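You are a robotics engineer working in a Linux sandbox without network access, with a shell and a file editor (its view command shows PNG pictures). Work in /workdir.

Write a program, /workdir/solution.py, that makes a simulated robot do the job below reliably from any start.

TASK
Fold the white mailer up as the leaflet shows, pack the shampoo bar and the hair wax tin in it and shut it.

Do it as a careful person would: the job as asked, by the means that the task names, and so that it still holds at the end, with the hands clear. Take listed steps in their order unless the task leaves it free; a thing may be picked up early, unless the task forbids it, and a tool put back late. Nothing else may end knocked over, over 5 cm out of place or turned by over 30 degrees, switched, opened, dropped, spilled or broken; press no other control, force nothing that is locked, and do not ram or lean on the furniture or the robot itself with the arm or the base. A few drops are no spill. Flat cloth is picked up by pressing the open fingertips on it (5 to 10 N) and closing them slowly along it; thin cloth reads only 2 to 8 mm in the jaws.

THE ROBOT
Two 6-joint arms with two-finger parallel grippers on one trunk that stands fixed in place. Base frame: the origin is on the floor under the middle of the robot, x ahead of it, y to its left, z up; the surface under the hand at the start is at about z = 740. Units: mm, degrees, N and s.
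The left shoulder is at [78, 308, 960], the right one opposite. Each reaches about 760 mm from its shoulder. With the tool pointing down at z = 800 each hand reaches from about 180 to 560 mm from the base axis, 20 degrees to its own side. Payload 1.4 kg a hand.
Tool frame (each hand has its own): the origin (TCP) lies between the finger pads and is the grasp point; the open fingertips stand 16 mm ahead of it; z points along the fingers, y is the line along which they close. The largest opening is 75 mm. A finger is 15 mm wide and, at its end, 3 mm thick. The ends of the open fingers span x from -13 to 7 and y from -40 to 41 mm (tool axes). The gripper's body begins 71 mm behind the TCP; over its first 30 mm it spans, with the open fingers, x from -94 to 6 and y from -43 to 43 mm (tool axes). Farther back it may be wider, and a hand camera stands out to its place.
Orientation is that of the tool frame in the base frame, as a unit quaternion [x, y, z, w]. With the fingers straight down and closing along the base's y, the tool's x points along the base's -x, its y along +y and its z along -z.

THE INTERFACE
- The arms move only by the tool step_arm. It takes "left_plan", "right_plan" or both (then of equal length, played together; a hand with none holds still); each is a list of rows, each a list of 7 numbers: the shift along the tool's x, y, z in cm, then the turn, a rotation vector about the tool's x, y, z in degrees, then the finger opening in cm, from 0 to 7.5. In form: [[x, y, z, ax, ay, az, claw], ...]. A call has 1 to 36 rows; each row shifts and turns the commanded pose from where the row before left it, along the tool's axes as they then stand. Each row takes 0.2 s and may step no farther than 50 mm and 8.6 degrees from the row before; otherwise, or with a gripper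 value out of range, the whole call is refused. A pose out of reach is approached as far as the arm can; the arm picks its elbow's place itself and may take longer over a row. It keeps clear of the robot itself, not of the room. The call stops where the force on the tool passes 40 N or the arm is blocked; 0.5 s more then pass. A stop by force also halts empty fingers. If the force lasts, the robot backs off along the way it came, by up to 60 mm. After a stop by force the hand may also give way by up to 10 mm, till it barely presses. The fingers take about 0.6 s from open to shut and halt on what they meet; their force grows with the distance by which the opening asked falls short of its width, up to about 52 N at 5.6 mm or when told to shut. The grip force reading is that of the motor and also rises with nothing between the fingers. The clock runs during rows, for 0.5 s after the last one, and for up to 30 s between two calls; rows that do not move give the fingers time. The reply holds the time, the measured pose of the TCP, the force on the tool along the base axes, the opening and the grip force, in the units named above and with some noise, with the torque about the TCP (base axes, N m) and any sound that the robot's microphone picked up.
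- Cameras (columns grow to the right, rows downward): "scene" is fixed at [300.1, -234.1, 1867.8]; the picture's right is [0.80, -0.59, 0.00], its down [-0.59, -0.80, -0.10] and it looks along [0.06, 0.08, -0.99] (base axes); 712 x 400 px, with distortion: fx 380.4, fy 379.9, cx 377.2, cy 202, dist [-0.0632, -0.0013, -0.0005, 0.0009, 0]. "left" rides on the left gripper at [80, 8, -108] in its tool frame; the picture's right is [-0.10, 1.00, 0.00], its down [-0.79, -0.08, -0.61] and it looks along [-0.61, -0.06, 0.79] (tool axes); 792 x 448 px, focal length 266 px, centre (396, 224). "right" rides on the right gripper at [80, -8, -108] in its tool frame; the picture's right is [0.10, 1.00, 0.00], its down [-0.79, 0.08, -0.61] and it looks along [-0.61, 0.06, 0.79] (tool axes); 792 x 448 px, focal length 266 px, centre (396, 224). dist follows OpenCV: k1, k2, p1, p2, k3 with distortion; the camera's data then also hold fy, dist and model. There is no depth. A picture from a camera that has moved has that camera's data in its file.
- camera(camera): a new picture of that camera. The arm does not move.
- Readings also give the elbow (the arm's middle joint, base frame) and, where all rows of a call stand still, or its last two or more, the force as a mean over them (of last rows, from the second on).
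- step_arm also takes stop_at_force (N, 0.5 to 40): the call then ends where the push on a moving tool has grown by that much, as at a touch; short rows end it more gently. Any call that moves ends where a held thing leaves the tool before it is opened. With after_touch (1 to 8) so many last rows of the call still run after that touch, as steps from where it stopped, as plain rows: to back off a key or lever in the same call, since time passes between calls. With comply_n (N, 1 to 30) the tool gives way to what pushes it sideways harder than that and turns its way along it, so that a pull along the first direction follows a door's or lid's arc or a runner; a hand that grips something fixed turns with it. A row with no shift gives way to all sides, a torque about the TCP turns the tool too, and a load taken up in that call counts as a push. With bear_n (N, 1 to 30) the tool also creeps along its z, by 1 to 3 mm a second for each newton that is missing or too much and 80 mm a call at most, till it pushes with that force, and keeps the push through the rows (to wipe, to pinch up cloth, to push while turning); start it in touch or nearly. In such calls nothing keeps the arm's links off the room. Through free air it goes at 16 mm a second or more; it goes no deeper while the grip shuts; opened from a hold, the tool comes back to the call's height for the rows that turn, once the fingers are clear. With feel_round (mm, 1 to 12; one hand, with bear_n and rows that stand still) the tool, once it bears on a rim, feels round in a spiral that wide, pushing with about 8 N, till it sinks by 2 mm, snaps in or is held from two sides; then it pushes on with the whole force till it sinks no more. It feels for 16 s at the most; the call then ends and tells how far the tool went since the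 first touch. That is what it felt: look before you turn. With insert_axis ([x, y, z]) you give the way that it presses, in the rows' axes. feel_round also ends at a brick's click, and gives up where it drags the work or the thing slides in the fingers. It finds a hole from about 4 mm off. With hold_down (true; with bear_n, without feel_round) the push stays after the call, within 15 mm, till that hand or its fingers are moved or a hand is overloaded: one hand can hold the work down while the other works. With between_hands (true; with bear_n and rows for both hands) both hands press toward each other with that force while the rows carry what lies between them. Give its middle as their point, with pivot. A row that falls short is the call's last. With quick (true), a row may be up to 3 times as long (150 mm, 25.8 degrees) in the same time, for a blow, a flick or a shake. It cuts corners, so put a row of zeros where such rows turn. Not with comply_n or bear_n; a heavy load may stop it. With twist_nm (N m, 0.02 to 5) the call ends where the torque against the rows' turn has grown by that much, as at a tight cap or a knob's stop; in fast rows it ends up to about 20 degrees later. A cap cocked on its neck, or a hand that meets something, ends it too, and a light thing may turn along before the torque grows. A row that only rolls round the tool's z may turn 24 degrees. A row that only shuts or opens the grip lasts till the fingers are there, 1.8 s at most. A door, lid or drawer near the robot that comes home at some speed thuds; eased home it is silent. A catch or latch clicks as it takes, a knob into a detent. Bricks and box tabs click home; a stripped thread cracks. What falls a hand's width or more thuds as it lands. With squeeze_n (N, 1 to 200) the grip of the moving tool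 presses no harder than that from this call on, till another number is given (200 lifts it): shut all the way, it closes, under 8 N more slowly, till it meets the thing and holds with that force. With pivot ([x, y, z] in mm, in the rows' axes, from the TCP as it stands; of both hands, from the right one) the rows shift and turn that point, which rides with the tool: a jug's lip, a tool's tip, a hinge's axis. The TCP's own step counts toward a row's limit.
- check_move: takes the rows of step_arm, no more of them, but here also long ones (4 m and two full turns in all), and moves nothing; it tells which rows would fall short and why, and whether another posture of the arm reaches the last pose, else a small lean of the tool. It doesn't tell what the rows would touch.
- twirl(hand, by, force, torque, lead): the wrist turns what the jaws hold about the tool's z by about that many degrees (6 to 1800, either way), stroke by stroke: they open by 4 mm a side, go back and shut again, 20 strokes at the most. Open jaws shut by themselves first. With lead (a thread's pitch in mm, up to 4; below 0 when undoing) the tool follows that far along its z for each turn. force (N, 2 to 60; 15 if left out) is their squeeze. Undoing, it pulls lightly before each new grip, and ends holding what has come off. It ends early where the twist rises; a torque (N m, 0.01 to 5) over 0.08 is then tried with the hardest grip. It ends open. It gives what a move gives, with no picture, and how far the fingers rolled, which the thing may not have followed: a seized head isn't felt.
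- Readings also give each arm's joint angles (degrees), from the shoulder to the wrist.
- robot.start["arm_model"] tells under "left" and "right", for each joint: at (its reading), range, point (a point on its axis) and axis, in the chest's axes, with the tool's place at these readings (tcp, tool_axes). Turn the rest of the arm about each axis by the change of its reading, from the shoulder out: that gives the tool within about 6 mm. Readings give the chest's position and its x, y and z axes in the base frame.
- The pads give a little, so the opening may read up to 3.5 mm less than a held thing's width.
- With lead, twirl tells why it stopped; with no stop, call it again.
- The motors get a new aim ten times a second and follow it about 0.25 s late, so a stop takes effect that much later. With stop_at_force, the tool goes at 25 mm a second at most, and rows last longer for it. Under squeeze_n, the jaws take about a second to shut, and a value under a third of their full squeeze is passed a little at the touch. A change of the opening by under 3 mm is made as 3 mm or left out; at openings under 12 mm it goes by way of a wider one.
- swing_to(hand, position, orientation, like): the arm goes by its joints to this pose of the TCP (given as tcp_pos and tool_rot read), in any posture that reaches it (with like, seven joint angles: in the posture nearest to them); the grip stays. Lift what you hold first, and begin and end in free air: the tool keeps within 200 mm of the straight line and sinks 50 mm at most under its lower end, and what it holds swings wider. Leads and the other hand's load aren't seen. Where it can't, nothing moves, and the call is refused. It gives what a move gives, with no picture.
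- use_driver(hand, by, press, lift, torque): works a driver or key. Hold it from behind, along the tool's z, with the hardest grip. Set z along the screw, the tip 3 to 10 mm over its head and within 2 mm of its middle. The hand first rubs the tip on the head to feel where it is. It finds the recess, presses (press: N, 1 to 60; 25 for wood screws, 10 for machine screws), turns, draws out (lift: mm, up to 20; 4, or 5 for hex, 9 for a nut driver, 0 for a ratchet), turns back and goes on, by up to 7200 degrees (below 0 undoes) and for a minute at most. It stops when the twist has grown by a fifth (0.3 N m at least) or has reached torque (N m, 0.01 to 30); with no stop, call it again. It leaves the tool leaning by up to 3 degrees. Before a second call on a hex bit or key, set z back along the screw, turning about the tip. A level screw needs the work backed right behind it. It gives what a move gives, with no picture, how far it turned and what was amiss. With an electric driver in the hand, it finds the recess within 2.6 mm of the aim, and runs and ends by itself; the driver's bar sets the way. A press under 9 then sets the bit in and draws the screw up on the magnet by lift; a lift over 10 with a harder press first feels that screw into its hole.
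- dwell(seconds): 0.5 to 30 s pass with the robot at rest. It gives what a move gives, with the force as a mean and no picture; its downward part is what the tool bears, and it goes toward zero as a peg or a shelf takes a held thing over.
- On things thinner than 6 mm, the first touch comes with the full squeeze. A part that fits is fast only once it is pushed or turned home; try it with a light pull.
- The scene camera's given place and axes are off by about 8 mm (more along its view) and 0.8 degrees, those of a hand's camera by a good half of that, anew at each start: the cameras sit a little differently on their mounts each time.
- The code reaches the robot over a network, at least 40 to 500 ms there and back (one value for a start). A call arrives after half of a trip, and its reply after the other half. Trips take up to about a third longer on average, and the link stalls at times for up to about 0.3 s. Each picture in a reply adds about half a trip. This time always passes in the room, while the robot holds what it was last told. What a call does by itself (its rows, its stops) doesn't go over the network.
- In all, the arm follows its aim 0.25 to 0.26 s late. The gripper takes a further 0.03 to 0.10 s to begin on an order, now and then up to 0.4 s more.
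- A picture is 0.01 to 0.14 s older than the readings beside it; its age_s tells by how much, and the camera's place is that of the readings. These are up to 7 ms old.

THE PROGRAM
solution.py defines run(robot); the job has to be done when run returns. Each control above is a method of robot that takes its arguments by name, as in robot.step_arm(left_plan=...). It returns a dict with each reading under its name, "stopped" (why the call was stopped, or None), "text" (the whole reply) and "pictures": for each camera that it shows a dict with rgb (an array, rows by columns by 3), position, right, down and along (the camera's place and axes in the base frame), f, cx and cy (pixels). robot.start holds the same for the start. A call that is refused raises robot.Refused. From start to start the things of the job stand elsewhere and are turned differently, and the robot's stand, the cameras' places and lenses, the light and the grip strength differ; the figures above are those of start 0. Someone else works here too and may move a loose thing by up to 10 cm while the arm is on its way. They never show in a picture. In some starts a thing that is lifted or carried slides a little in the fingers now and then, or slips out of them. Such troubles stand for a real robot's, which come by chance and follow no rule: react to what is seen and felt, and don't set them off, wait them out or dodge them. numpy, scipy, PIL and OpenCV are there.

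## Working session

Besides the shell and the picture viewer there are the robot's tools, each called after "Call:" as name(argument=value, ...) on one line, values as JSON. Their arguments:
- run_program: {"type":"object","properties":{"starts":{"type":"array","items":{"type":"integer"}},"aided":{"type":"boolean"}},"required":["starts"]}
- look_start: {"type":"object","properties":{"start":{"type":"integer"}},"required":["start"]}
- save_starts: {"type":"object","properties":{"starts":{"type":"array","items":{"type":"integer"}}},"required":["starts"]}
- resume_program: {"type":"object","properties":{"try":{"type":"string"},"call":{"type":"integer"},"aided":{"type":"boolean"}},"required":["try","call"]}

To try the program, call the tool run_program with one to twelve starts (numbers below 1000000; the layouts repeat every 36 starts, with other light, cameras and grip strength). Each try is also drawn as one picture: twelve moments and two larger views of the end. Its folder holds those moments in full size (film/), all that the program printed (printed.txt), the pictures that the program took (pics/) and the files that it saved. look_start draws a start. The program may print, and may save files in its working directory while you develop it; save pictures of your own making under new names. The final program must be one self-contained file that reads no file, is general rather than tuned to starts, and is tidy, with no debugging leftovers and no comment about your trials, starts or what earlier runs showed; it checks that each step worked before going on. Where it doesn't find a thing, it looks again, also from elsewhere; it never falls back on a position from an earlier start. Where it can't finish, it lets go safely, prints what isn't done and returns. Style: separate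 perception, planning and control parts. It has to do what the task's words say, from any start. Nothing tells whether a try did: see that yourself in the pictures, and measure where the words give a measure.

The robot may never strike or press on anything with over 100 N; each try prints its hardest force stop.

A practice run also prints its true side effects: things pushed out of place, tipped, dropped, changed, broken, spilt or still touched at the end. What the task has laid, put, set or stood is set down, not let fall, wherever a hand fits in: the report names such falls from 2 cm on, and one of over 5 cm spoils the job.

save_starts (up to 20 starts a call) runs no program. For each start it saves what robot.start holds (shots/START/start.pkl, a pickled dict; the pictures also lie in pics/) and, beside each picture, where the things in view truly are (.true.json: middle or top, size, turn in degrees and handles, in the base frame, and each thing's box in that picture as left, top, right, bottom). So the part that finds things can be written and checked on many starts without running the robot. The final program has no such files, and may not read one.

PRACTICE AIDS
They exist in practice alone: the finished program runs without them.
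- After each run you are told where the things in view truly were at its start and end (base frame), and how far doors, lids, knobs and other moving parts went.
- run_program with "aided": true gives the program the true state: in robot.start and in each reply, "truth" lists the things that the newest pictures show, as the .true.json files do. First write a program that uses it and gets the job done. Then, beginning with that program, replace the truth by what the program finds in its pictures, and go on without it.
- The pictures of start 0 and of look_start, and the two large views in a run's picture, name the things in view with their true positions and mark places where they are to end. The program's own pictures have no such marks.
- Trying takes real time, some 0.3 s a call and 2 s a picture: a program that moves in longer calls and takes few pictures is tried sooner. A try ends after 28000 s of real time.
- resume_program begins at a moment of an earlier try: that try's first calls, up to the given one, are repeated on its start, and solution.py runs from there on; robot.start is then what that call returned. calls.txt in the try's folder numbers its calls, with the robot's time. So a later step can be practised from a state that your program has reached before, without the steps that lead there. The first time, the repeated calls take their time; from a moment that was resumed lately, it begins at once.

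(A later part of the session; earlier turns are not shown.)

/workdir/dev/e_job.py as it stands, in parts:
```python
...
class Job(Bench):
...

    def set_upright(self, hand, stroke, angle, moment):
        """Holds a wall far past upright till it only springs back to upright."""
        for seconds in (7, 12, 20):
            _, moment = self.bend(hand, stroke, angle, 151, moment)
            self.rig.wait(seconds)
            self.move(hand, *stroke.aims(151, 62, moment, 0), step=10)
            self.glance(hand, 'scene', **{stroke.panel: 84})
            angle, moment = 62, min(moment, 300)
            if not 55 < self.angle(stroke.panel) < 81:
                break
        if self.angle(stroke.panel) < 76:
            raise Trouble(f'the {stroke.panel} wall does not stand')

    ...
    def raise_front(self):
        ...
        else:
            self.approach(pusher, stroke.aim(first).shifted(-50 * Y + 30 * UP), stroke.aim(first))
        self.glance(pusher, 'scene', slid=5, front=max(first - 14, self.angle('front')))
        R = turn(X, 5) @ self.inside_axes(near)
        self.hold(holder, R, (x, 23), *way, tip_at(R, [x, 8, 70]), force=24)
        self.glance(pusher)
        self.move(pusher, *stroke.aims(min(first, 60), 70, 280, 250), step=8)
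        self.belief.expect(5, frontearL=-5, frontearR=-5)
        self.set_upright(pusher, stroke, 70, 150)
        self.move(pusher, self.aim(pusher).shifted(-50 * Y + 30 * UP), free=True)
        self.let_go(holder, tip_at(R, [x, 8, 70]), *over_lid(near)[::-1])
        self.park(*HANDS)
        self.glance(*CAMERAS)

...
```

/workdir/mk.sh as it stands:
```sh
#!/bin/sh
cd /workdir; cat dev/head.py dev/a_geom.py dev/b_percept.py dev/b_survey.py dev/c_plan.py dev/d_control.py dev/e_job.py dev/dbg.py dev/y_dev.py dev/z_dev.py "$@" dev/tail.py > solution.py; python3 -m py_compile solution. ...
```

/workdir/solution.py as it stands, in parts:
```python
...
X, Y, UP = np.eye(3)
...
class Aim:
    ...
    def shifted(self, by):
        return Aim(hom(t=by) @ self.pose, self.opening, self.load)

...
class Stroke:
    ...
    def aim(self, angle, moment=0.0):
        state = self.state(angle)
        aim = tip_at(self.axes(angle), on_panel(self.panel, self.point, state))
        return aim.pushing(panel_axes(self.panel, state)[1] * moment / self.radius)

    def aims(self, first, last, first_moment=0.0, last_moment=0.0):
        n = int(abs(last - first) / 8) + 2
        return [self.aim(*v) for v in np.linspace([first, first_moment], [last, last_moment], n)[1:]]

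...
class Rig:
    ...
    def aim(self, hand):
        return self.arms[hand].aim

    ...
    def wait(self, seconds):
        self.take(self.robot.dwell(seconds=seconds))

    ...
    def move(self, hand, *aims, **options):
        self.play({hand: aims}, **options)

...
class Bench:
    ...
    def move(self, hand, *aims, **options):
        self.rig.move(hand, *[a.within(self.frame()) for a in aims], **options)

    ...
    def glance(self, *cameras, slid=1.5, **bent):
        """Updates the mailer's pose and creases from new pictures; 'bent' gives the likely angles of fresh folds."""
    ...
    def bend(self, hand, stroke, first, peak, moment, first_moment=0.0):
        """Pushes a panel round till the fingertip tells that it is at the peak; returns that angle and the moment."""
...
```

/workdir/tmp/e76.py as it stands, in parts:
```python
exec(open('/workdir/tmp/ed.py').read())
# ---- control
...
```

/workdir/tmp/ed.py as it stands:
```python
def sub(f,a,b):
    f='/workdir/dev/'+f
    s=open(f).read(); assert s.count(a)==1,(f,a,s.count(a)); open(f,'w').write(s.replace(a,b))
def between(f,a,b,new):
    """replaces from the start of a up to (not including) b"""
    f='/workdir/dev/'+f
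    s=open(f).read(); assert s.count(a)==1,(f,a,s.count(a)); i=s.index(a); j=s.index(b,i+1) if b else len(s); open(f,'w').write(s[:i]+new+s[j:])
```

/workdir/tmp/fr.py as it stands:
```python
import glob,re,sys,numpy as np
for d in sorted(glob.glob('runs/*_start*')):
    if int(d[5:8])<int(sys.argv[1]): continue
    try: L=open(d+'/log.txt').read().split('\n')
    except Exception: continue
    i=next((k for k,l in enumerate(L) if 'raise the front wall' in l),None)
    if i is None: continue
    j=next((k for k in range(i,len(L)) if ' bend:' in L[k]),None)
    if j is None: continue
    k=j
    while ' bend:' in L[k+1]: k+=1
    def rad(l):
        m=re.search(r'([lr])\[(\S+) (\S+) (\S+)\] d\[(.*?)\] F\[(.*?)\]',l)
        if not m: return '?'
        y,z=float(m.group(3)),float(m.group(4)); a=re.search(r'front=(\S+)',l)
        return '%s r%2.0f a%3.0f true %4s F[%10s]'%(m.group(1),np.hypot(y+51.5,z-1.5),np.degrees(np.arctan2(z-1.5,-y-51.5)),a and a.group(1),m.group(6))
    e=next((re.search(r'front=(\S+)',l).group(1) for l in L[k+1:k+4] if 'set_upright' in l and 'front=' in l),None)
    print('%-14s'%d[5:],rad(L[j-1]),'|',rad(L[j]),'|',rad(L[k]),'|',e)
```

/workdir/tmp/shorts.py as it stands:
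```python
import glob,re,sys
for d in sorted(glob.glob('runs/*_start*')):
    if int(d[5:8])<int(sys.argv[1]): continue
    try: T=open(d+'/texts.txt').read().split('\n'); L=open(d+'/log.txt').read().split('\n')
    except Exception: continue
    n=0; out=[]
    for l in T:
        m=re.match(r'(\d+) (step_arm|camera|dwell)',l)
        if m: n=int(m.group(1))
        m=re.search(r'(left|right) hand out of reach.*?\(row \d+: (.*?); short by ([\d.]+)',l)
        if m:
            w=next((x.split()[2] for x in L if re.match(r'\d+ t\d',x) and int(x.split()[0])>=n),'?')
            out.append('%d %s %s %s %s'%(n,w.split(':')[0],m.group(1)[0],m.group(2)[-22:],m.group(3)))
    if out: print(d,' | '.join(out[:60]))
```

```bash
cd /workdir && python3 - <<'E'
exec(open('/workdir/tmp/ed.py').read())
sub('e_job.py','''    def set_upright(self, hand, stroke, angle, moment):
        """Holds a wall far past upright till it only springs back to upright."""
        for seconds in (7, 12, 20):
            _, moment = self.bend(hand, stroke, angle, 151, moment)
            self.rig.wait(seconds)
            self.move(hand, *stroke.aims(151, 62, moment, 0), step=10)
            self.glance(hand, 'scene', **{stroke.panel: 84})
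            angle, moment = 62, min(moment, 300)
''','''    def set_upright(self, hand, stroke, angle, moment, first_moment=0.0, duck=0.0):
        """Holds a wall far past upright till it only springs back to upright.
        On its way back the hand ducks by so much, to keep clear of the other one."""
        for seconds in (7, 12, 20):
            _, moment = self.bend(hand, stroke, angle, 151, moment, first_moment)
            self.rig.wait(seconds)
            self.move(hand, *[aim.shifted(-duck * UP) for aim in stroke.aims(151, 62, moment, 0)], step=10)
            self.glance(hand, 'scene', **{stroke.panel: 84})
            angle, first_moment, moment = 62, 0.0, min(moment, 300)
''')
sub('e_job.py','''        self.set_upright(pusher, stroke, 70, 150)
''','''        self.set_upright(pusher, stroke, 70, 150, np.interp(first, [25, 45], [140, 0]), duck=8)
''')
E
echo '{"troubles": 4, "stop": "turn the mailer"}' > tmp/plan.json; ./mk.sh; cp solution.py tmp/dry/solution.py
```

```text
(no output)
```

Call:
run_program(starts=[229,194,210,212,154,226], aided=true)

```text
start 229: the program ran to its end; ended at 359 s after 169 calls; force stops 0; side effects: none; picture: runs/108_start229/film.png
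truly, at the start (base frame, mm): white mailer middle [433.0, -151.0, 741.0], turned 106.0 degrees; shampoo bar middle [445.0, 366.0, 750.0], turned -110.0 degrees; white mailer inside top [429.0, -152.0, 743.0], turned 106.0 degrees; hair wax tin middle [395.0, -441.0, 749.0], turned 124.0 degrees; white mailer back wall middle [354.0, -174.0, 741.0], turned to -0.0 degrees (shut 90.0, open 0.0); white mailer lid middle [277.0, -197.0, 741.0], turned to -0.0 degrees (shut 90.0, open 0.0); white mailer left back ear middle [385.0, -272.0, 741.0], turned to 0.0 degrees (shut 90.0, open 0.0); white mailer left lid wing middle [304.0, -287.0, 741.0], turned to 0.0 degrees (shut 90.0, open 0.0); white mailer tuck flap middle [204.0, -218.0, 741.0], turned to -0.0 degrees (shut 90.0, open 0.0); white mailer right lid wing middle [250.0, -106.0, 741.0], turned to 0.0 degrees (shut 90.0, open 0.0); white mailer right back ear middle [327.0, -75.0, 741.0], turned to 0.0 degrees (shut 90.0, open 0.0); white mailer left outer wall middle [465.0, -260.0, 741.0], turned to -0.0 degrees (shut 90.0, open 0.0); white mailer left wall top middle [475.0, -292.0, 741.0], turned to -0.0 degrees (shut 90.0, open 0.0); white mailer right outer wall middle [401.0, -41.0, 741.0], turned to -0.0 degrees (shut 90.0, open 0.0); white mailer left inner wall middle [484.0, -324.0, 741.0], turned to -0.0 degrees (shut 90.0, open 0.0); white mailer front wall middle [511.0, -128.0, 741.0], turned to 0.0 degrees (shut 90.0, open 0.0)
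truly, at the end (base frame, mm): white mailer middle [349.0, -3.0, 741.0], turned 177.0 degrees; shampoo bar middle [482.0, 463.0, 750.0], turned -180.0 degrees; white mailer inside top [348.0, -7.0, 743.0], turned 177.0 degrees; hair wax tin middle [395.0, -441.0, 749.0], turned 124.0 degrees; white mailer tuck flap middle [346.0, -61.0, 929.0], turned to 0.4 degrees (shut 90.0, open 0.0); white mailer lid middle [346.0, -61.0, 852.0], turned to 6.4 degrees (shut 90.0, open 0.0); white mailer left lid wing middle [440.0, -67.0, 852.0], turned to -1.3 degrees (shut 90.0, open 0.0); white mailer right lid wing middle [251.0, -56.0, 852.0], turned to 0.0 degrees (shut 90.0, open 0.0); white mailer back wall middle [346.0, -58.0, 772.0], turned to 83.4 degrees (shut 90.0, open 0.0); white mailer front wall middle [352.0, 53.0, 771.0], turned to 82.1 degrees (shut 90.0, open 0.0); white mailer left back ear middle [448.0, -67.0, 770.0], turned to -9.8 degrees (shut 90.0, open 0.0); white mailer right back ear middle [243.0, -55.0, 770.0], turned to -9.2 degrees (shut 90.0, open 0.0); white mailer right front ear middle [249.0, 59.0, 770.0], turned to -1.1 degrees (shut 90.0, open 0.0); white mailer left front ear middle [454.0, 48.0, 770.0], turned to -1.1 degrees (shut 90.0, open 0.0); white mailer left outer wall middle [463.0, -9.0, 742.0], turned to 0.1 degrees (shut 90.0, open 0.0); white mailer right outer wall middle [235.0, 4.0, 742.0], turned to 0.0 degrees (shut 90.0, open 0.0)
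truly, parts that move: white mailer back wall turns from 90 (shut) to 0 (open) degrees: -0 at the start, -0 to 145.1 on the way, 83.4 at the end; white mailer lid turns from 90 (shut) to 0 (open) degrees: -0 at the start, -3.5 to 31.4 on the way, 6.4 at the end; white mailer left back ear turns from 90 (shut) to 0 (open) degrees: 0 at the start, -24.1 to 0 on the way, -9.8 at the end; white mailer left lid wing turns from 90 (shut) to 0 (open) degrees: 0 at the start, -1.4 to 0 on the way, -1.3 at the end; white mailer tuck flap turns from 90 (shut) to 0 (open) degrees: -0 at the start, -0.5 to 4.1 on the way, 0.4 at the end; white mailer right lid wing turns from 90 (shut) to 0 (open) degrees: 0 at the start, 0 to 0 on the way, 0 at the end; white mailer right back ear turns from 90 (shut) to 0 (open) degrees: 0 at the start, -24.1 to 0 on the way, -9.2 at the end; white mailer left outer wall turns from 90 (shut) to 0 (open) degrees: -0 at the start, -0 to 0.8 on the way, 0.1 at the end

start 194: the program ran to its end; ended at 296 s after 183 calls; force stops 0; side effects: none; picture: runs/108_start194/film.png
truly, at the start (base frame, mm): white mailer middle [451.0, 14.0, 741.0], turned -135.0 degrees; shampoo bar middle [478.0, 245.0, 750.0], turned -77.0 degrees; white mailer inside top [453.0, 11.0, 743.0], turned -135.0 degrees; hair wax tin middle [357.0, -276.0, 749.0], turned 55.0 degrees; white mailer right inner wall middle [323.0, -114.0, 741.0], turned to -0.0 degrees (shut 90.0, open 0.0); white mailer right wall top middle [346.0, -90.0, 741.0], turned to -0.0 degrees (shut 90.0, open 0.0); white mailer right back ear middle [435.0, -115.0, 741.0], turned to 0.0 degrees (shut 90.0, open 0.0); white mailer right outer wall middle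 [370.0, -67.0, 741.0], turned to -0.0 degrees (shut 90.0, open 0.0); white mailer right lid wing middle [499.0, -168.0, 741.0], turned to 0.0 degrees (shut 90.0, open 0.0); white mailer right front ear middle [321.0, -1.0, 741.0], turned to -0.0 degrees (shut 90.0, open 0.0); white mailer back wall middle [509.0, -44.0, 741.0], turned to -0.0 degrees (shut 90.0, open 0.0); white mailer lid middle [565.0, -101.0, 741.0], turned to -0.0 degrees (shut 90.0, open 0.0); white mailer front wall middle [393.0, 72.0, 741.0], turned to 0.0 degrees (shut 90.0, open 0.0); white mailer tuck flap middle [619.0, -155.0, 741.0], turned to -0.0 degrees (shut 90.0, open 0.0); white mailer left back ear middle [580.0, 29.0, 741.0], turned to 0.0 degrees (shut 90.0, open 0.0); white mailer left lid wing middle [632.0, -34.0, 741.0], turned to 0.0 degrees (shut 90.0, open 0.0)
truly, at the end (base frame, mm): white mailer middle [415.0, -17.0, 741.0], turned -179.0 degrees; shampoo bar middle [491.0, 455.0, 750.0], turned 1.0 degrees; white mailer inside top [415.0, -21.0, 743.0], turned -179.0 degrees; hair wax tin middle [492.0, -459.0, 749.0], turned 55.0 degrees; white mailer right lid wing middle [322.0, -77.0, 852.0], turned to -0.0 degrees (shut 90.0, open 0.0); white mailer tuck flap middle [417.0, -73.0, 929.0], turned to -0.1 degrees (shut 90.0, open 0.0); white mailer lid middle [417.0, -75.0, 852.0], turned to 9.0 degrees (shut 90.0, open 0.0); white mailer right back ear middle [314.0, -78.0, 770.0], turned to -7.6 degrees (shut 90.0, open 0.0); white mailer back wall middle [417.0, -72.0, 772.0], turned to 82.5 degrees (shut 90.0, open 0.0); white mailer left lid wing middle [511.0, -73.0, 852.0], turned to -1.4 degrees (shut 90.0, open 0.0); white mailer right front ear middle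 [311.0, 35.0, 770.0], turned to -0.9 degrees (shut 90.0, open 0.0); white mailer front wall middle [414.0, 38.0, 772.0], turned to 84.3 degrees (shut 90.0, open 0.0); white mailer left back ear middle [519.0, -72.0, 770.0], turned to -7.6 degrees (shut 90.0, open 0.0); white mailer right outer wall middle [301.0, -20.0, 742.0], turned to 0.1 degrees (shut 90.0, open 0.0); white mailer right wall top middle [267.0, -20.0, 742.0], turned to -0.0 degrees (shut 90.0, open 0.0); white mailer left front ear middle [516.0, 41.0, 770.0], turned to -0.9 degrees (shut 90.0, open 0.0)
truly, parts that move: white mailer right inner wall turns from 90 (shut) to 0 (open) degrees: -0 at the start, -0 to -0 on the way, -0 at the end; white mailer right wall top turns from 90 (shut) to 0 (open) degrees: -0 at the start, -0 to -0 on the way, -0 at the end; white mailer right back ear turns from 90 (shut) to 0 (open) degrees: 0 at the start, -19.1 to 0 on the way, -7.6 at the end; white mailer right outer wall turns from 90 (shut) to 0 (open) degrees: -0 at the start, -0 to 0.9 on the way, 0.1 at the end; white mailer right lid wing turns from 90 (shut) to 0 (open) degrees: 0 at the start, 0 to 0 on the way, -0 at the end; white mailer right front ear turns from 90 (shut) to 0 (open) degrees: -0 at the start, -14.5 to -0 on the way, -0.9 at the end; white mailer back wall turns from 90 (shut) to 0 (open) degrees: -0 at the start, -0 to 143.3 on the way, 82.5 at the end; white mailer lid turns from 90 (shut) to 0 (open) degrees: -0 at the start, -1.6 to 32.4 on the way, 9 at the end

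start 210: the program ran to its end; ended at 322 s after 172 calls; force stops 0; side effects: none; picture: runs/108_start210/film.png
truly, at the start (base frame, mm): white mailer middle [441.0, -21.0, 741.0], turned 136.0 degrees; shampoo bar middle [308.0, 391.0, 750.0], turned -159.0 degrees; white mailer inside top [438.0, -24.0, 743.0], turned 136.0 degrees; hair wax tin middle [443.0, -283.0, 749.0], turned 4.0 degrees; white mailer right inner wall middle [311.0, 105.0, 741.0], turned to -0.0 degrees (shut 90.0, open 0.0); white mailer right wall top middle [334.0, 82.0, 741.0], turned to -0.0 degrees (shut 90.0, open 0.0); white mailer right lid wing middle [260.0, -72.0, 741.0], turned to 0.0 degrees (shut 90.0, open 0.0); white mailer right outer wall middle [359.0, 59.0, 741.0], turned to -0.0 degrees (shut 90.0, open 0.0); white mailer lid middle [327.0, -137.0, 741.0], turned to -0.0 degrees (shut 90.0, open 0.0); white mailer tuck flap middle [274.0, -192.0, 741.0], turned to -0.0 degrees (shut 90.0, open 0.0); white mailer right front ear middle [423.0, 108.0, 741.0], turned to -0.0 degrees (shut 90.0, open 0.0); white mailer right back ear middle [311.0, -7.0, 741.0], turned to 0.0 degrees (shut 90.0, open 0.0); white mailer back wall middle [383.0, -80.0, 741.0], turned to -0.0 degrees (shut 90.0, open 0.0); white mailer left lid wing middle [395.0, -203.0, 741.0], turned to 0.0 degrees (shut 90.0, open 0.0); white mailer front wall middle [497.0, 38.0, 741.0], turned to 0.0 degrees (shut 90.0, open 0.0); white mailer left back ear middle [458.0, -150.0, 741.0], turned to 0.0 degrees (shut 90.0, open 0.0)
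truly, at the end (base frame, mm): white mailer middle [417.0, -8.0, 741.0], turned 178.0 degrees; shampoo bar middle [422.0, 462.0, 750.0], turned -179.0 degrees; hair wax tin middle [491.0, -454.0, 749.0], turned 4.0 degrees; white mailer tuck flap middle [414.0, -76.0, 928.0], turned to -0.7 degrees (shut 90.0, open 0.0); white mailer right lid wing middle [320.0, -68.0, 852.0], turned to 0.0 degrees (shut 90.0, open 0.0); white mailer lid middle [415.0, -72.0, 851.0], turned to 7.3 degrees (shut 90.0, open 0.0); white mailer left lid wing middle [509.0, -77.0, 851.0], turned to -1.4 degrees (shut 90.0, open 0.0); white mailer right back ear middle [313.0, -64.0, 770.0], turned to -9.0 degrees (shut 90.0, open 0.0); white mailer back wall middle [415.0, -65.0, 772.0], turned to 80.0 degrees (shut 90.0, open 0.0); white mailer right front ear middle [317.0, 51.0, 770.0], turned to -1.0 degrees (shut 90.0, open 0.0); white mailer front wall middle [419.0, 47.0, 772.0], turned to 84.3 degrees (shut 90.0, open 0.0); white mailer left back ear middle [517.0, -72.0, 770.0], turned to -9.0 degrees (shut 90.0, open 0.0); white mailer right outer wall middle [303.0, -3.0, 742.0], turned to 0.1 degrees (shut 90.0, open 0.0); white mailer left front ear middle [522.0, 43.0, 770.0], turned to -1.0 degrees (shut 90.0, open 0.0); white mailer right wall top middle [270.0, -2.0, 742.0], turned to -0.0 degrees (shut 90.0, open 0.0); white mailer right inner wall middle [237.0, -1.0, 742.0], turned to -0.0 degrees (shut 90.0, open 0.0)
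truly, parts that move: white mailer right inner wall turns from 90 (shut) to 0 (open) degrees: -0 at the start, -0 to -0 on the way, -0 at the end; white mailer right wall top turns from 90 (shut) to 0 (open) degrees: -0 at the start, -0 to -0 on the way, -0 at the end; white mailer right lid wing turns from 90 (shut) to 0 (open) degrees: 0 at the start, 0 to 0 on the way, 0 at the end; white mailer right outer wall turns from 90 (shut) to 0 (open) degrees: -0 at the start, -0 to 0.9 on the way, 0.1 at the end; white mailer lid turns from 90 (shut) to 0 (open) degrees: -0 at the start, -2 to 31.2 on the way, 7.3 at the end; white mailer tuck flap turns from 90 (shut) to 0 (open) degrees: -0 at the start, -0.8 to 6 on the way, -0.7 at the end; white mailer right front ear turns from 90 (shut) to 0 (open) degrees: -0 at the start, -13.9 to -0 on the way, -1 at the end; white mailer right back ear turns from 90 (shut) to 0 (open) degrees: 0 at the start, -21 to 0 on the way, -9 at the end

start 212: the program ran to its end; ended at 294 s after 173 calls; force stops 0; side effects: none; picture: runs/108_start212/film.png
truly, at the start (base frame, mm): white mailer middle [401.0, 131.0, 741.0], turned -74.0 degrees; shampoo bar middle [530.0, 534.0, 750.0], turned -167.0 degrees; white mailer inside top [405.0, 132.0, 743.0], turned -74.0 degrees; hair wax tin middle [529.0, -151.0, 749.0], turned 48.0 degrees; white mailer left inner wall middle [352.0, 305.0, 741.0], turned to -0.0 degrees (shut 90.0, open 0.0); white mailer left wall top middle [361.0, 274.0, 741.0], turned to -0.0 degrees (shut 90.0, open 0.0); white mailer left front ear middle [296.0, 208.0, 741.0], turned to -0.0 degrees (shut 90.0, open 0.0); white mailer left outer wall middle [370.0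, 241.0, 741.0], turned to -0.0 degrees (shut 90.0, open 0.0); white mailer left back ear middle [451.0, 252.0, 741.0], turned to 0.0 degrees (shut 90.0, open 0.0); white mailer right inner wall middle [450.0, -43.0, 741.0], turned to -0.0 degrees (shut 90.0, open 0.0)
truly, at the end (base frame, mm): white mailer middle [411.0, 9.0, 741.0], turned 0.0 degrees; shampoo bar middle [530.0, 534.0, 750.0], turned -167.0 degrees; white mailer inside top [411.0, 13.0, 743.0], turned 0.0 degrees; hair wax tin middle [483.0, -461.0, 749.0], turned 47.0 degrees; white mailer tuck flap middle [410.0, 67.0, 928.0], turned to -0.2 degrees (shut 90.0, open 0.0); white mailer left lid wing middle [316.0, 69.0, 851.0], turned to 0.0 degrees (shut 90.0, open 0.0); white mailer lid middle [410.0, 70.0, 851.0], turned to 12.6 degrees (shut 90.0, open 0.0); white mailer left back ear middle [308.0, 66.0, 770.0], turned to -1.2 degrees (shut 90.0, open 0.0); white mailer back wall middle [410.0, 66.0, 772.0], turned to 79.7 degrees (shut 90.0, open 0.0); white mailer right lid wing middle [505.0, 71.0, 851.0], turned to -0.9 degrees (shut 90.0, open 0.0); white mailer left front ear middle [309.0, -47.0, 770.0], turned to -1.1 degrees (shut 90.0, open 0.0); white mailer front wall middle [411.0, -46.0, 772.0], turned to 84.2 degrees (shut 90.0, open 0.0); white mailer right back ear middle [513.0, 67.0, 770.0], turned to -1.2 degrees (shut 90.0, open 0.0); white mailer right front ear middle [514.0, -45.0, 770.0], turned to -1.1 degrees (shut 90.0, open 0.0); white mailer left outer wall middle [297.0, 8.0, 742.0], turned to 0.0 degrees (shut 90.0, open 0.0); white mailer left wall top middle [263.0, 8.0, 742.0], turned to -0.0 degrees (shut 90.0, open 0.0)
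truly, parts that move: white mailer left inner wall turns from 90 (shut) to 0 (open) degrees: -0 at the start, -0 to -0 on the way, -0 at the end; white mailer left wall top turns from 90 (shut) to 0 (open) degrees: -0 at the start, -0 to -0 on the way, -0 at the end; white mailer left front ear turns from 90 (shut) to 0 (open) degrees: -0 at the start, -14 to -0 on the way, -1.1 at the end; white mailer left outer wall turns from 90 (shut) to 0 (open) degrees: -0 at the start, -0 to 0.9 on the way, 0 at the end; white mailer left back ear turns from 90 (shut) to 0 (open) degrees: 0 at the start, -13.3 to 0 on the way, -1.2 at the end; white mailer right inner wall turns from 90 (shut) to 0 (open) degrees: -0 at the start, -0 to 0.1 on the way, 0.1 at the end; white mailer left lid wing turns from 90 (shut) to 0 (open) degrees: 0 at the start, 0 to 0 on the way, 0 at the end; white mailer front wall turns from 90 (shut) to 0 (open) degrees: 0 at the start, 0 to 141.6 on the way, 84.2 at the end

start 154: the program ran to its end; ended at 311 s after 174 calls; force stops 0; side effects: none; picture: runs/108_start154/film.png
truly, at the start (base frame, mm): white mailer middle [439.0, -51.0, 741.0], turned 27.0 degrees; shampoo bar middle [548.0, 186.0, 750.0], turned -29.0 degrees; white mailer inside top [438.0, -48.0, 743.0], turned 27.0 degrees; hair wax tin middle [406.0, -292.0, 749.0], turned 165.0 degrees; white mailer tuck flap middle [330.0, 161.0, 741.0], turned to -0.0 degrees (shut 90.0, open 0.0); white mailer left front ear middle [385.0, -170.0, 741.0], turned to -0.0 degrees (shut 90.0, open 0.0); white mailer left inner wall middle [279.0, -134.0, 741.0], turned to -0.0 degrees (shut 90.0, open 0.0); white mailer right lid wing middle [449.0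, 136.0, 741.0], turned to 0.0 degrees (shut 90.0, open 0.0); white mailer left wall top middle [308.0, -119.0, 741.0], turned to -0.0 degrees (shut 90.0, open 0.0)
truly, at the end (base frame, mm): white mailer middle [403.0, 15.0, 741.0], turned 3.0 degrees; shampoo bar middle [471.0, 461.0, 750.0], turned -1.0 degrees; white mailer inside top [403.0, 19.0, 743.0], turned 3.0 degrees; hair wax tin middle [468.0, -456.0, 749.0], turned 164.0 degrees; white mailer tuck flap middle [399.0, 86.0, 928.0], turned to -0.8 degrees (shut 90.0, open 0.0); white mailer left lid wing middle [306.0, 75.0, 852.0], turned to 0.0 degrees (shut 90.0, open 0.0); white mailer lid middle [400.0, 80.0, 852.0], turned to 4.4 degrees (shut 90.0, open 0.0); white mailer right lid wing middle [494.0, 86.0, 852.0], turned to -1.4 degrees (shut 90.0, open 0.0); white mailer left back ear middle [298.0, 69.0, 770.0], turned to -10.1 degrees (shut 90.0, open 0.0); white mailer back wall middle [400.0, 71.0, 772.0], turned to 81.0 degrees (shut 90.0, open 0.0); white mailer left front ear middle [304.0, -47.0, 770.0], turned to -6.9 degrees (shut 90.0, open 0.0); white mailer front wall middle [406.0, -39.0, 772.0], turned to 85.1 degrees (shut 90.0, open 0.0); white mailer right back ear middle [502.0, 81.0, 770.0], turned to -10.7 degrees (shut 90.0, open 0.0); white mailer left outer wall middle [290.0, 9.0, 742.0], turned to 0.1 degrees (shut 90.0, open 0.0); white mailer left wall top middle [256.0, 7.0, 742.0], turned to -0.0 degrees (shut 90.0, open 0.0); white mailer right front ear middle [509.0, -36.0, 770.0], turned to -6.9 degrees (shut 90.0, open 0.0)
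truly, parts that move: white mailer tuck flap turns from 90 (shut) to 0 (open) degrees: -0 at the start, -1.2 to 4.2 on the way, -0.8 at the end; white mailer left front ear turns from 90 (shut) to 0 (open) degrees: -0 at the start, -18.4 to -0 on the way, -6.9 at the end; white mailer left inner wall turns from 90 (shut) to 0 (open) degrees: -0 at the start, -0 to -0 on the way, -0 at the end; white mailer right lid wing turns from 90 (shut) to 0 (open) degrees: 0 at the start, -1.7 to 0 on the way, -1.4 at the end; white mailer left wall top turns from 90 (shut) to 0 (open) degrees: -0 at the start, -0 to -0 on the way, -0 at the end; white mailer left outer wall turns from 90 (shut) to 0 (open) degrees: -0 at the start, -0 to 0.9 on the way, 0.1 at the end; white mailer lid turns from 90 (shut) to 0 (open) degrees: -0 at the start, -5.3 to 36.2 on the way, 4.4 at the end; white mailer front wall turns from 90 (shut) to 0 (open) degrees: 0 at the start, 0 to 143 on the way, 85.1 at the end

start 226: the program ran to its end; ended at 316 s after 201 calls; force stops 0; side effects: none; picture: runs/108_start226/film.png
truly, at the start (base frame, mm): white mailer middle [439.0, -51.0, 741.0], turned 27.0 degrees; shampoo bar middle [548.0, 186.0, 750.0], turned -29.0 degrees; white mailer inside top [438.0, -48.0, 743.0], turned 27.0 degrees; hair wax tin middle [406.0, -292.0, 749.0], turned 165.0 degrees; white mailer left inner wall middle [279.0, -134.0, 741.0], turned to -0.0 degrees (shut 90.0, open 0.0); white mailer left wall top middle [308.0, -119.0, 741.0], turned to -0.0 degrees (shut 90.0, open 0.0); white mailer left outer wall middle [338.0, -103.0, 741.0], turned to -0.0 degrees (shut 90.0, open 0.0); white mailer left front ear middle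 [385.0, -170.0, 741.0], turned to -0.0 degrees (shut 90.0, open 0.0); white mailer left back ear middle [311.0, -27.0, 741.0], turned to 0.0 degrees (shut 90.0, open 0.0); white mailer front wall middle [477.0, -124.0, 741.0], turned to 0.0 degrees (shut 90.0, open 0.0); white mailer left lid wing middle [281.0, 50.0, 741.0], turned to 0.0 degrees (shut 90.0, open 0.0); white mailer back wall middle [402.0, 22.0, 741.0], turned to -0.0 degrees (shut 90.0, open 0.0); white mailer tuck flap middle [330.0, 161.0, 741.0], turned to -0.0 degrees (shut 90.0, open 0.0); white mailer lid middle [365.0, 93.0, 741.0], turned to -0.0 degrees (shut 90.0, open 0.0); white mailer right front ear middle [567.0, -76.0, 741.0], turned to -0.0 degrees (shut 90.0, open 0.0); white mailer right outer wall middle [541.0, 1.0, 741.0], turned to -0.0 degrees (shut 90.0, open 0.0)
truly, at the end (base frame, mm): white mailer middle [407.0, 17.0, 741.0], turned 3.0 degrees; shampoo bar middle [476.0, 467.0, 750.0], turned 0.0 degrees; hair wax tin middle [474.0, -454.0, 749.0], turned 165.0 degrees; white mailer tuck flap middle [404.0, 83.0, 928.0], turned to -0.1 degrees (shut 90.0, open 0.0); white mailer left lid wing middle [310.0, 75.0, 852.0], turned to -0.0 degrees (shut 90.0, open 0.0); white mailer lid middle [404.0, 79.0, 852.0], turned to 4.7 degrees (shut 90.0, open 0.0); white mailer left back ear middle [302.0, 72.0, 770.0], turned to -10.2 degrees (shut 90.0, open 0.0); white mailer right lid wing middle [498.0, 84.0, 852.0], turned to -1.4 degrees (shut 90.0, open 0.0); white mailer back wall middle [404.0, 73.0, 772.0], turned to 82.6 degrees (shut 90.0, open 0.0); white mailer left front ear middle [307.0, -43.0, 770.0], turned to -1.3 degrees (shut 90.0, open 0.0); white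 mailer front wall middle [409.0, -38.0, 771.0], turned to 81.7 degrees (shut 90.0, open 0.0); white mailer right back ear middle [506.0, 81.0, 770.0], turned to -10.2 degrees (shut 90.0, open 0.0); white mailer left outer wall middle [293.0, 12.0, 742.0], turned to 0.0 degrees (shut 90.0, open 0.0); white mailer right front ear middle [512.0, -34.0, 770.0], turned to -1.3 degrees (shut 90.0, open 0.0); white mailer left wall top middle [259.0, 11.0, 742.0], turned to -0.0 degrees (shut 90.0, open 0.0); white mailer left inner wall middle [226.0, 10.0, 742.0], turned to -0.0 degrees (shut 90.0, open 0.0)
truly, parts that move: white mailer left inner wall turns from 90 (shut) to 0 (open) degrees: -0 at the start, -0 to -0 on the way, -0 at the end; white mailer left wall top turns from 90 (shut) to 0 (open) degrees: -0 at the start, -0 to -0 on the way, -0 at the end; white mailer left outer wall turns from 90 (shut) to 0 (open) degrees: -0 at the start, -0 to 0.9 on the way, 0 at the end; white mailer left front ear turns from 90 (shut) to 0 (open) degrees: -0 at the start, -5.8 to -0 on the way, -1.3 at the end; white mailer left back ear turns from 90 (shut) to 0 (open) degrees: 0 at the start, -24.6 to 0 on the way, -10.2 at the end; white mailer front wall turns from 90 (shut) to 0 (open) degrees: 0 at the start, 0 to 137.6 on the way, 81.7 at the end; white mailer left lid wing turns from 90 (shut) to 0 (open) degrees: 0 at the start, 0 to 0 on the way, -0 at the end; white mailer back wall turns from 90 (shut) to 0 (open) degrees: -0 at the start, -0.1 to 145.3 on the way, 82.6 at the end
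Trouble when trying to make room on the left: the thing is not between the fingers.
```

```bash
cd /workdir; python3 tmp/fr.py 108; python3 tmp/shorts.py 108; tail -qn1 runs/108_*/log.txt
```

```text
108_start154   r r46 a 79 true   81 F[   6 -4 -6] | r r33 a137 true  137 F[  -6 -9 10] | r r33 a144 true None F[  -0 -9 10] | 85
108_start194   l r40 a 73 true   74 F[  -2 -4 -4] | l r31 a139 true  137 F[    4 -9 8] | l r31 a146 true None F[  2 -10 10] | 84
108_start210   l r44 a 79 true   80 F[  -6 -3 -6] | l r33 a137 true  136 F[    3 -8 6] | l r32 a145 true None F[    1 -9 9] | 84
108_start212   r r38 a 71 true   70 F[   3 -5 -4] | r r31 a139 true  136 F[   -2 -8 7] | r r30 a144 true None F[  -0 -9 10] | 84
108_start226   r r42 a 78 true   76 F[   1 -4 -2] | r r24 a143 true  135 F[  -3 -10 8] | r r25 a147 true  138 F[  -1 -10 9] | 82
108_start229   l r38 a 73 true   68 F[  -1 -4 -5] | l r31 a143 true  136 F[    2 -7 9] | l r31 a146 true None F[    1 -8 7] | 82
EXIT
EXIT
EXIT
EXIT
EXIT
EXIT
```

```bash
cd /workdir && python3 - <<'E'
exec(open('/workdir/tmp/ed.py').read())
sub('e_job.py','np.interp(first, [25, 45], [140, 0])','np.interp(first, [25, 45], [180, 0])')
E
./final.sh && cp solution.py tmp/final_109.py && rm -rf tmp/dev_backup_109 && cp -r dev tmp/dev_backup_109; md5sum solution.py; wc -l solution.py; awk 'length>130' solution.py | wc -l; grep -n -E "open\(|pickle|truth|json|log\(" solution.py | head
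```

```text
2234 solution.py
ff0aefa13888df8f61f2e146b53f65a3  solution.py
2234 solution.py
0
293:        red, green, blue = np.log(self.rgb + 4).transpose(2, 0, 1)
```

Call:
run_program(starts=[234,235,236,237,238,239,240,241,242,243,244,245])

```text
start 234: the program ran to its end; ended at 1013 s after 594 calls; force stops 1, the hardest at 40 N; side effects: none; picture: runs/109_start234/film.png
truly, at the start (base frame, mm): white mailer middle [359.0, 124.0, 741.0], turned 80.0 degrees; shampoo bar middle [252.0, 315.0, 750.0], turned -173.0 degrees; white mailer inside top [355.0, 125.0, 743.0], turned 80.0 degrees; hair wax tin middle [348.0, -280.0, 749.0], turned -12.0 degrees; white mailer left inner wall middle [328.0, -54.0, 741.0], turned to -0.0 degrees (shut 90.0, open 0.0); white mailer left wall top middle [334.0, -22.0, 741.0], turned to -0.0 degrees (shut 90.0, open 0.0); white mailer left back ear middle [262.0, 37.0, 741.0], turned to 0.0 degrees (shut 90.0, open 0.0); white mailer left outer wall middle [339.0, 12.0, 741.0], turned to -0.0 degrees (shut 90.0, open 0.0); white mailer right back ear middle [298.0, 239.0, 741.0], turned to 0.0 degrees (shut 90.0, open 0.0); white mailer left lid wing middle [183.0, 60.0, 741.0], turned to 0.0 degrees (shut 90.0, open 0.0); white mailer right outer wall middle [379.0, 236.0, 741.0], turned to -0.0 degrees (shut 90.0, open 0.0); white mailer right wall top middle [385.0, 270.0, 741.0], turned to -0.0 degrees (shut 90.0, open 0.0); white mailer left front ear middle [421.0, 9.0, 741.0], turned to -0.0 degrees (shut 90.0, open 0.0); white mailer right inner wall middle [391.0, 302.0, 741.0], turned to -0.0 degrees (shut 90.0, open 0.0); white mailer back wall middle [279.0, 138.0,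 741.0], turned to -0.0 degrees (shut 90.0, open 0.0); white mailer right lid wing middle [216.0, 245.0, 741.0], turned to 0.0 degrees (shut 90.0, open 0.0)
truly, at the end (base frame, mm): white mailer left wall top middle [410.0, 81.0, 802.0], turned to 94.3 degrees (shut 90.0, open 0.0); white mailer right wall top middle [408.0, -80.0, 802.0], turned to 94.1 degrees (shut 90.0, open 0.0); white mailer left outer wall middle [410.0, 84.0, 772.0], turned to 89.6 degrees (shut 90.0, open 0.0); white mailer right outer wall middle [408.0, -83.0, 772.0], turned to 89.6 degrees (shut 90.0, open 0.0); white mailer left inner wall middle [410.0, 77.0, 772.0], turned to 85.0 degrees (shut 90.0, open 0.0); white mailer left lid wing middle [412.0, 73.0, 778.0], turned to 89.0 degrees (shut 90.0, open 0.0); white mailer right inner wall middle [408.0, -76.0, 772.0], turned to 85.2 degrees (shut 90.0, open 0.0); white mailer right lid wing middle [409.0, -72.0, 778.0], turned to 89.2 degrees (shut 90.0, open 0.0); white mailer lid middle [410.0, 0.0, 800.0], turned to 91.5 degrees (shut 90.0, open 0.0); white mailer front wall middle [357.0, 1.0, 772.0], turned to 89.3 degrees (shut 90.0, open 0.0); white mailer back wall middle [460.0, 0.0, 772.0], turned to 91.1 degrees (shut 90.0, open 0.0)
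truly, parts that move: white mailer left inner wall turns from 90 (shut) to 0 (open) degrees: -0 at the start, -0 to 112.2 on the way, 85 at the end; white mailer left wall top turns from 90 (shut) to 0 (open) degrees: -0 at the start, -0 to 97.9 on the way, 94.3 at the end; white mailer left back ear turns from 90 (shut) to 0 (open) degrees: 0 at the start, -24.1 to 163.8 on the way, 89.4 at the end; white mailer left outer wall turns from 90 (shut) to 0 (open) degrees: -0 at the start, -0 to 90.6 on the way, 89.6 at the end; white mailer right back ear turns from 90 (shut) to 0 (open) degrees: 0 at the start, -24.1 to 166.4 on the way, 89.4 at the end; white mailer left lid wing turns from 90 (shut) to 0 (open) degrees: 0 at the start, 0 to 146.4 on the way, 89 at the end; white mailer right outer wall turns from 90 (shut) to 0 (open) degrees: -0 at the start, -0 to 90.5 on the way, 89.6 at the end; white mailer right wall top turns from 90 (shut) to 0 (open) degrees: -0 at the start, -0 to 98.7 on the way, 94.1 at the end
The mailer is folded, packed and shut.

start 235: the program ran to its end; ended at 1037 s after 548 calls; force stops 0; side effects: none; picture: runs/109_start235/film.png
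truly, at the start (base frame, mm): white mailer middle [474.0, 43.0, 741.0], turned -45.0 degrees; shampoo bar middle [458.0, 350.0, 750.0], turned 136.0 degrees; white mailer inside top [477.0, 45.0, 743.0], turned -45.0 degrees; hair wax tin middle [323.0, -170.0, 749.0], turned -32.0 degrees; white mailer left inner wall middle [346.0, 171.0, 741.0], turned to -0.0 degrees (shut 90.0, open 0.0); white mailer left wall top middle [370.0, 147.0, 741.0], turned to -0.0 degrees (shut 90.0, open 0.0); white mailer left front ear middle [345.0, 58.0, 741.0], turned to -0.0 degrees (shut 90.0, open 0.0); white mailer left outer wall middle [394.0, 123.0, 741.0], turned to -0.0 degrees (shut 90.0, open 0.0); white mailer left back ear middle [459.0, 172.0, 741.0], turned to 0.0 degrees (shut 90.0, open 0.0); white mailer front wall middle [416.0, -15.0, 741.0], turned to 0.0 degrees (shut 90.0, open 0.0); white mailer back wall middle [532.0, 100.0, 741.0], turned to -0.0 degrees (shut 90.0, open 0.0); white mailer left lid wing middle [523.0, 224.0, 741.0], turned to 0.0 degrees (shut 90.0, open 0.0); white mailer lid middle [589.0, 157.0, 741.0], turned to -0.0 degrees (shut 90.0, open 0.0); white mailer right front ear middle [489.0, -87.0, 741.0], turned to -0.0 degrees (shut 90.0, open 0.0); white mailer right outer wall middle [554.0, -38.0, 741.0], turned to -0.0 degrees (shut 90.0, open 0.0); white mailer right back ear middle [603.0, 27.0, 741.0], turned to 0.0 degrees (shut 90.0, open 0.0)
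truly, at the end (base frame, mm): white mailer right wall top middle [412.0, -79.0, 802.0], turned to 94.1 degrees (shut 90.0, open 0.0); white mailer left wall top middle [412.0, 81.0, 802.0], turned to 94.0 degrees (shut 90.0, open 0.0); white mailer right outer wall middle [412.0, -83.0, 772.0], turned to 89.6 degrees (shut 90.0, open 0.0); white mailer left outer wall middle [412.0, 84.0, 772.0], turned to 89.6 degrees (shut 90.0, open 0.0); white mailer right inner wall middle [412.0, -76.0, 772.0], turned to 85.2 degrees (shut 90.0, open 0.0); white mailer right lid wing middle [413.0, -71.0, 778.0], turned to 91.6 degrees (shut 90.0, open 0.0); white mailer left inner wall middle [412.0, 77.0, 772.0], turned to 85.3 degrees (shut 90.0, open 0.0); white mailer left lid wing middle [414.0, 73.0, 778.0], turned to 89.0 degrees (shut 90.0, open 0.0); white mailer lid middle [412.0, 1.0, 800.0], turned to 91.4 degrees (shut 90.0, open 0.0); white mailer front wall middle [360.0, 1.0, 772.0], turned to 89.3 degrees (shut 90.0, open 0.0); white mailer back wall middle [463.0, 1.0, 772.0], turned to 91.1 degrees (shut 90.0, open 0.0)
truly, parts that move: white mailer left inner wall turns from 90 (shut) to 0 (open) degrees: -0 at the start, -0 to 112 on the way, 85.3 at the end; white mailer left wall top turns from 90 (shut) to 0 (open) degrees: -0 at the start, -0 to 98 on the way, 94 at the end; white mailer left front ear turns from 90 (shut) to 0 (open) degrees: -0 at the start, -12.8 to 163.9 on the way, 89.4 at the end; white mailer left outer wall turns from 90 (shut) to 0 (open) degrees: -0 at the start, -0 to 90.5 on the way, 89.6 at the end; white mailer left back ear turns from 90 (shut) to 0 (open) degrees: 0 at the start, -23.5 to 161.2 on the way, 89.4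 at the end; white mailer front wall turns from 90 (shut) to 0 (open) degrees: 0 at the start, 0 to 141 on the way, 89.3 at the end; white mailer back wall turns from 90 (shut) to 0 (open) degrees: -0 at the start, -0 to 144.9 on the way, 91.1 at the end; white mailer left lid wing turns from 90 (shut) to 0 (open) degrees: 0 at the start, 0 to 145.8 on the way, 89 at the end
The mailer is folded, packed and shut.

start 236: the program ran to its end; ended at 1131 s after 578 calls; force stops 0; side effects: none; picture: runs/109_start236/film.png
truly, at the start (base frame, mm): white mailer middle [419.0, -194.0, 741.0], turned -75.0 degrees; shampoo bar middle [380.0, 303.0, 750.0], turned 21.0 degrees; white mailer inside top [423.0, -193.0, 743.0], turned -75.0 degrees; hair wax tin middle [358.0, -434.0, 749.0], turned -47.0 degrees; white mailer front wall middle [340.0, -216.0, 741.0], turned to 0.0 degrees (shut 90.0, open 0.0); white mailer right front ear middle [369.0, -314.0, 741.0], turned to -0.0 degrees (shut 90.0, open 0.0); white mailer left front ear middle [314.0, -117.0, 741.0], turned to -0.0 degrees (shut 90.0, open 0.0); white mailer right outer wall middle [449.0, -304.0, 741.0], turned to -0.0 degrees (shut 90.0, open 0.0); white mailer right wall top middle [458.0, -337.0, 741.0], turned to -0.0 degrees (shut 90.0, open 0.0); white mailer left outer wall middle [389.0, -84.0, 741.0], turned to -0.0 degrees (shut 90.0, open 0.0); white mailer right inner wall middle [467.0, -369.0, 741.0], turned to -0.0 degrees (shut 90.0, open 0.0); white mailer back wall middle [498.0, -172.0, 741.0], turned to -0.0 degrees (shut 90.0, open 0.0); white mailer left wall top middle [380.0, -52.0, 741.0], turned to -0.0 degrees (shut 90.0, open 0.0);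 white mailer right back ear middle [524.0, -272.0, 741.0], turned to 0.0 degrees (shut 90.0, open 0.0); white mailer left inner wall middle [371.0, -20.0, 741.0], turned to -0.0 degrees (shut 90.0, open 0.0); white mailer left back ear middle [470.0, -74.0, 741.0], turned to 0.0 degrees (shut 90.0, open 0.0)
truly, at the end (base frame, mm): white mailer left wall top middle [408.0, 77.0, 802.0], turned to 94.0 degrees (shut 90.0, open 0.0); white mailer right wall top middle [408.0, -83.0, 802.0], turned to 93.8 degrees (shut 90.0, open 0.0); white mailer left outer wall middle [408.0, 81.0, 772.0], turned to 89.6 degrees (shut 90.0, open 0.0); white mailer right outer wall middle [408.0, -87.0, 772.0], turned to 89.6 degrees (shut 90.0, open 0.0); white mailer left inner wall middle [408.0, 73.0, 772.0], turned to 85.3 degrees (shut 90.0, open 0.0); white mailer left lid wing middle [409.0, 69.0, 778.0], turned to 89.0 degrees (shut 90.0, open 0.0); white mailer right inner wall middle [408.0, -79.0, 772.0], turned to 85.5 degrees (shut 90.0, open 0.0); white mailer right lid wing middle [410.0, -75.0, 778.0], turned to 89.8 degrees (shut 90.0, open 0.0); white mailer lid middle [408.0, -3.0, 800.0], turned to 91.5 degrees (shut 90.0, open 0.0); white mailer front wall middle [356.0, -3.0, 772.0], turned to 89.3 degrees (shut 90.0, open 0.0); white mailer back wall middle [459.0, -3.0, 772.0], turned to 91.1 degrees (shut 90.0, open 0.0)
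truly, parts that move: white mailer front wall turns from 90 (shut) to 0 (open) degrees: 0 at the start, 0 to 139.9 on the way, 89.3 at the end; white mailer right front ear turns from 90 (shut) to 0 (open) degrees: -0 at the start, -10.5 to 166.1 on the way, 89.6 at the end; white mailer left front ear turns from 90 (shut) to 0 (open) degrees: -0 at the start, -10.5 to 160.1 on the way, 89.4 at the end; white mailer right outer wall turns from 90 (shut) to 0 (open) degrees: -0 at the start, -0 to 90.5 on the way, 89.6 at the end; white mailer right wall top turns from 90 (shut) to 0 (open) degrees: -0 at the start, -0 to 98.7 on the way, 93.8 at the end; white mailer left outer wall turns from 90 (shut) to 0 (open) degrees: -0 at the start, -0 to 90.5 on the way, 89.6 at the end; white mailer right inner wall turns from 90 (shut) to 0 (open) degrees: -0 at the start, -0 to 109.9 on the way, 85.5 at the end; white mailer back wall turns from 90 (shut) to 0 (open) degrees: -0 at the start, -0 to 144.1 on the way, 91.1 at the end
The mailer is folded, packed and shut.

start 237: the program ran to its end; ended at 1283 s after 714 calls; force stops 0; side effects: none; picture: runs/109_start237/film.png
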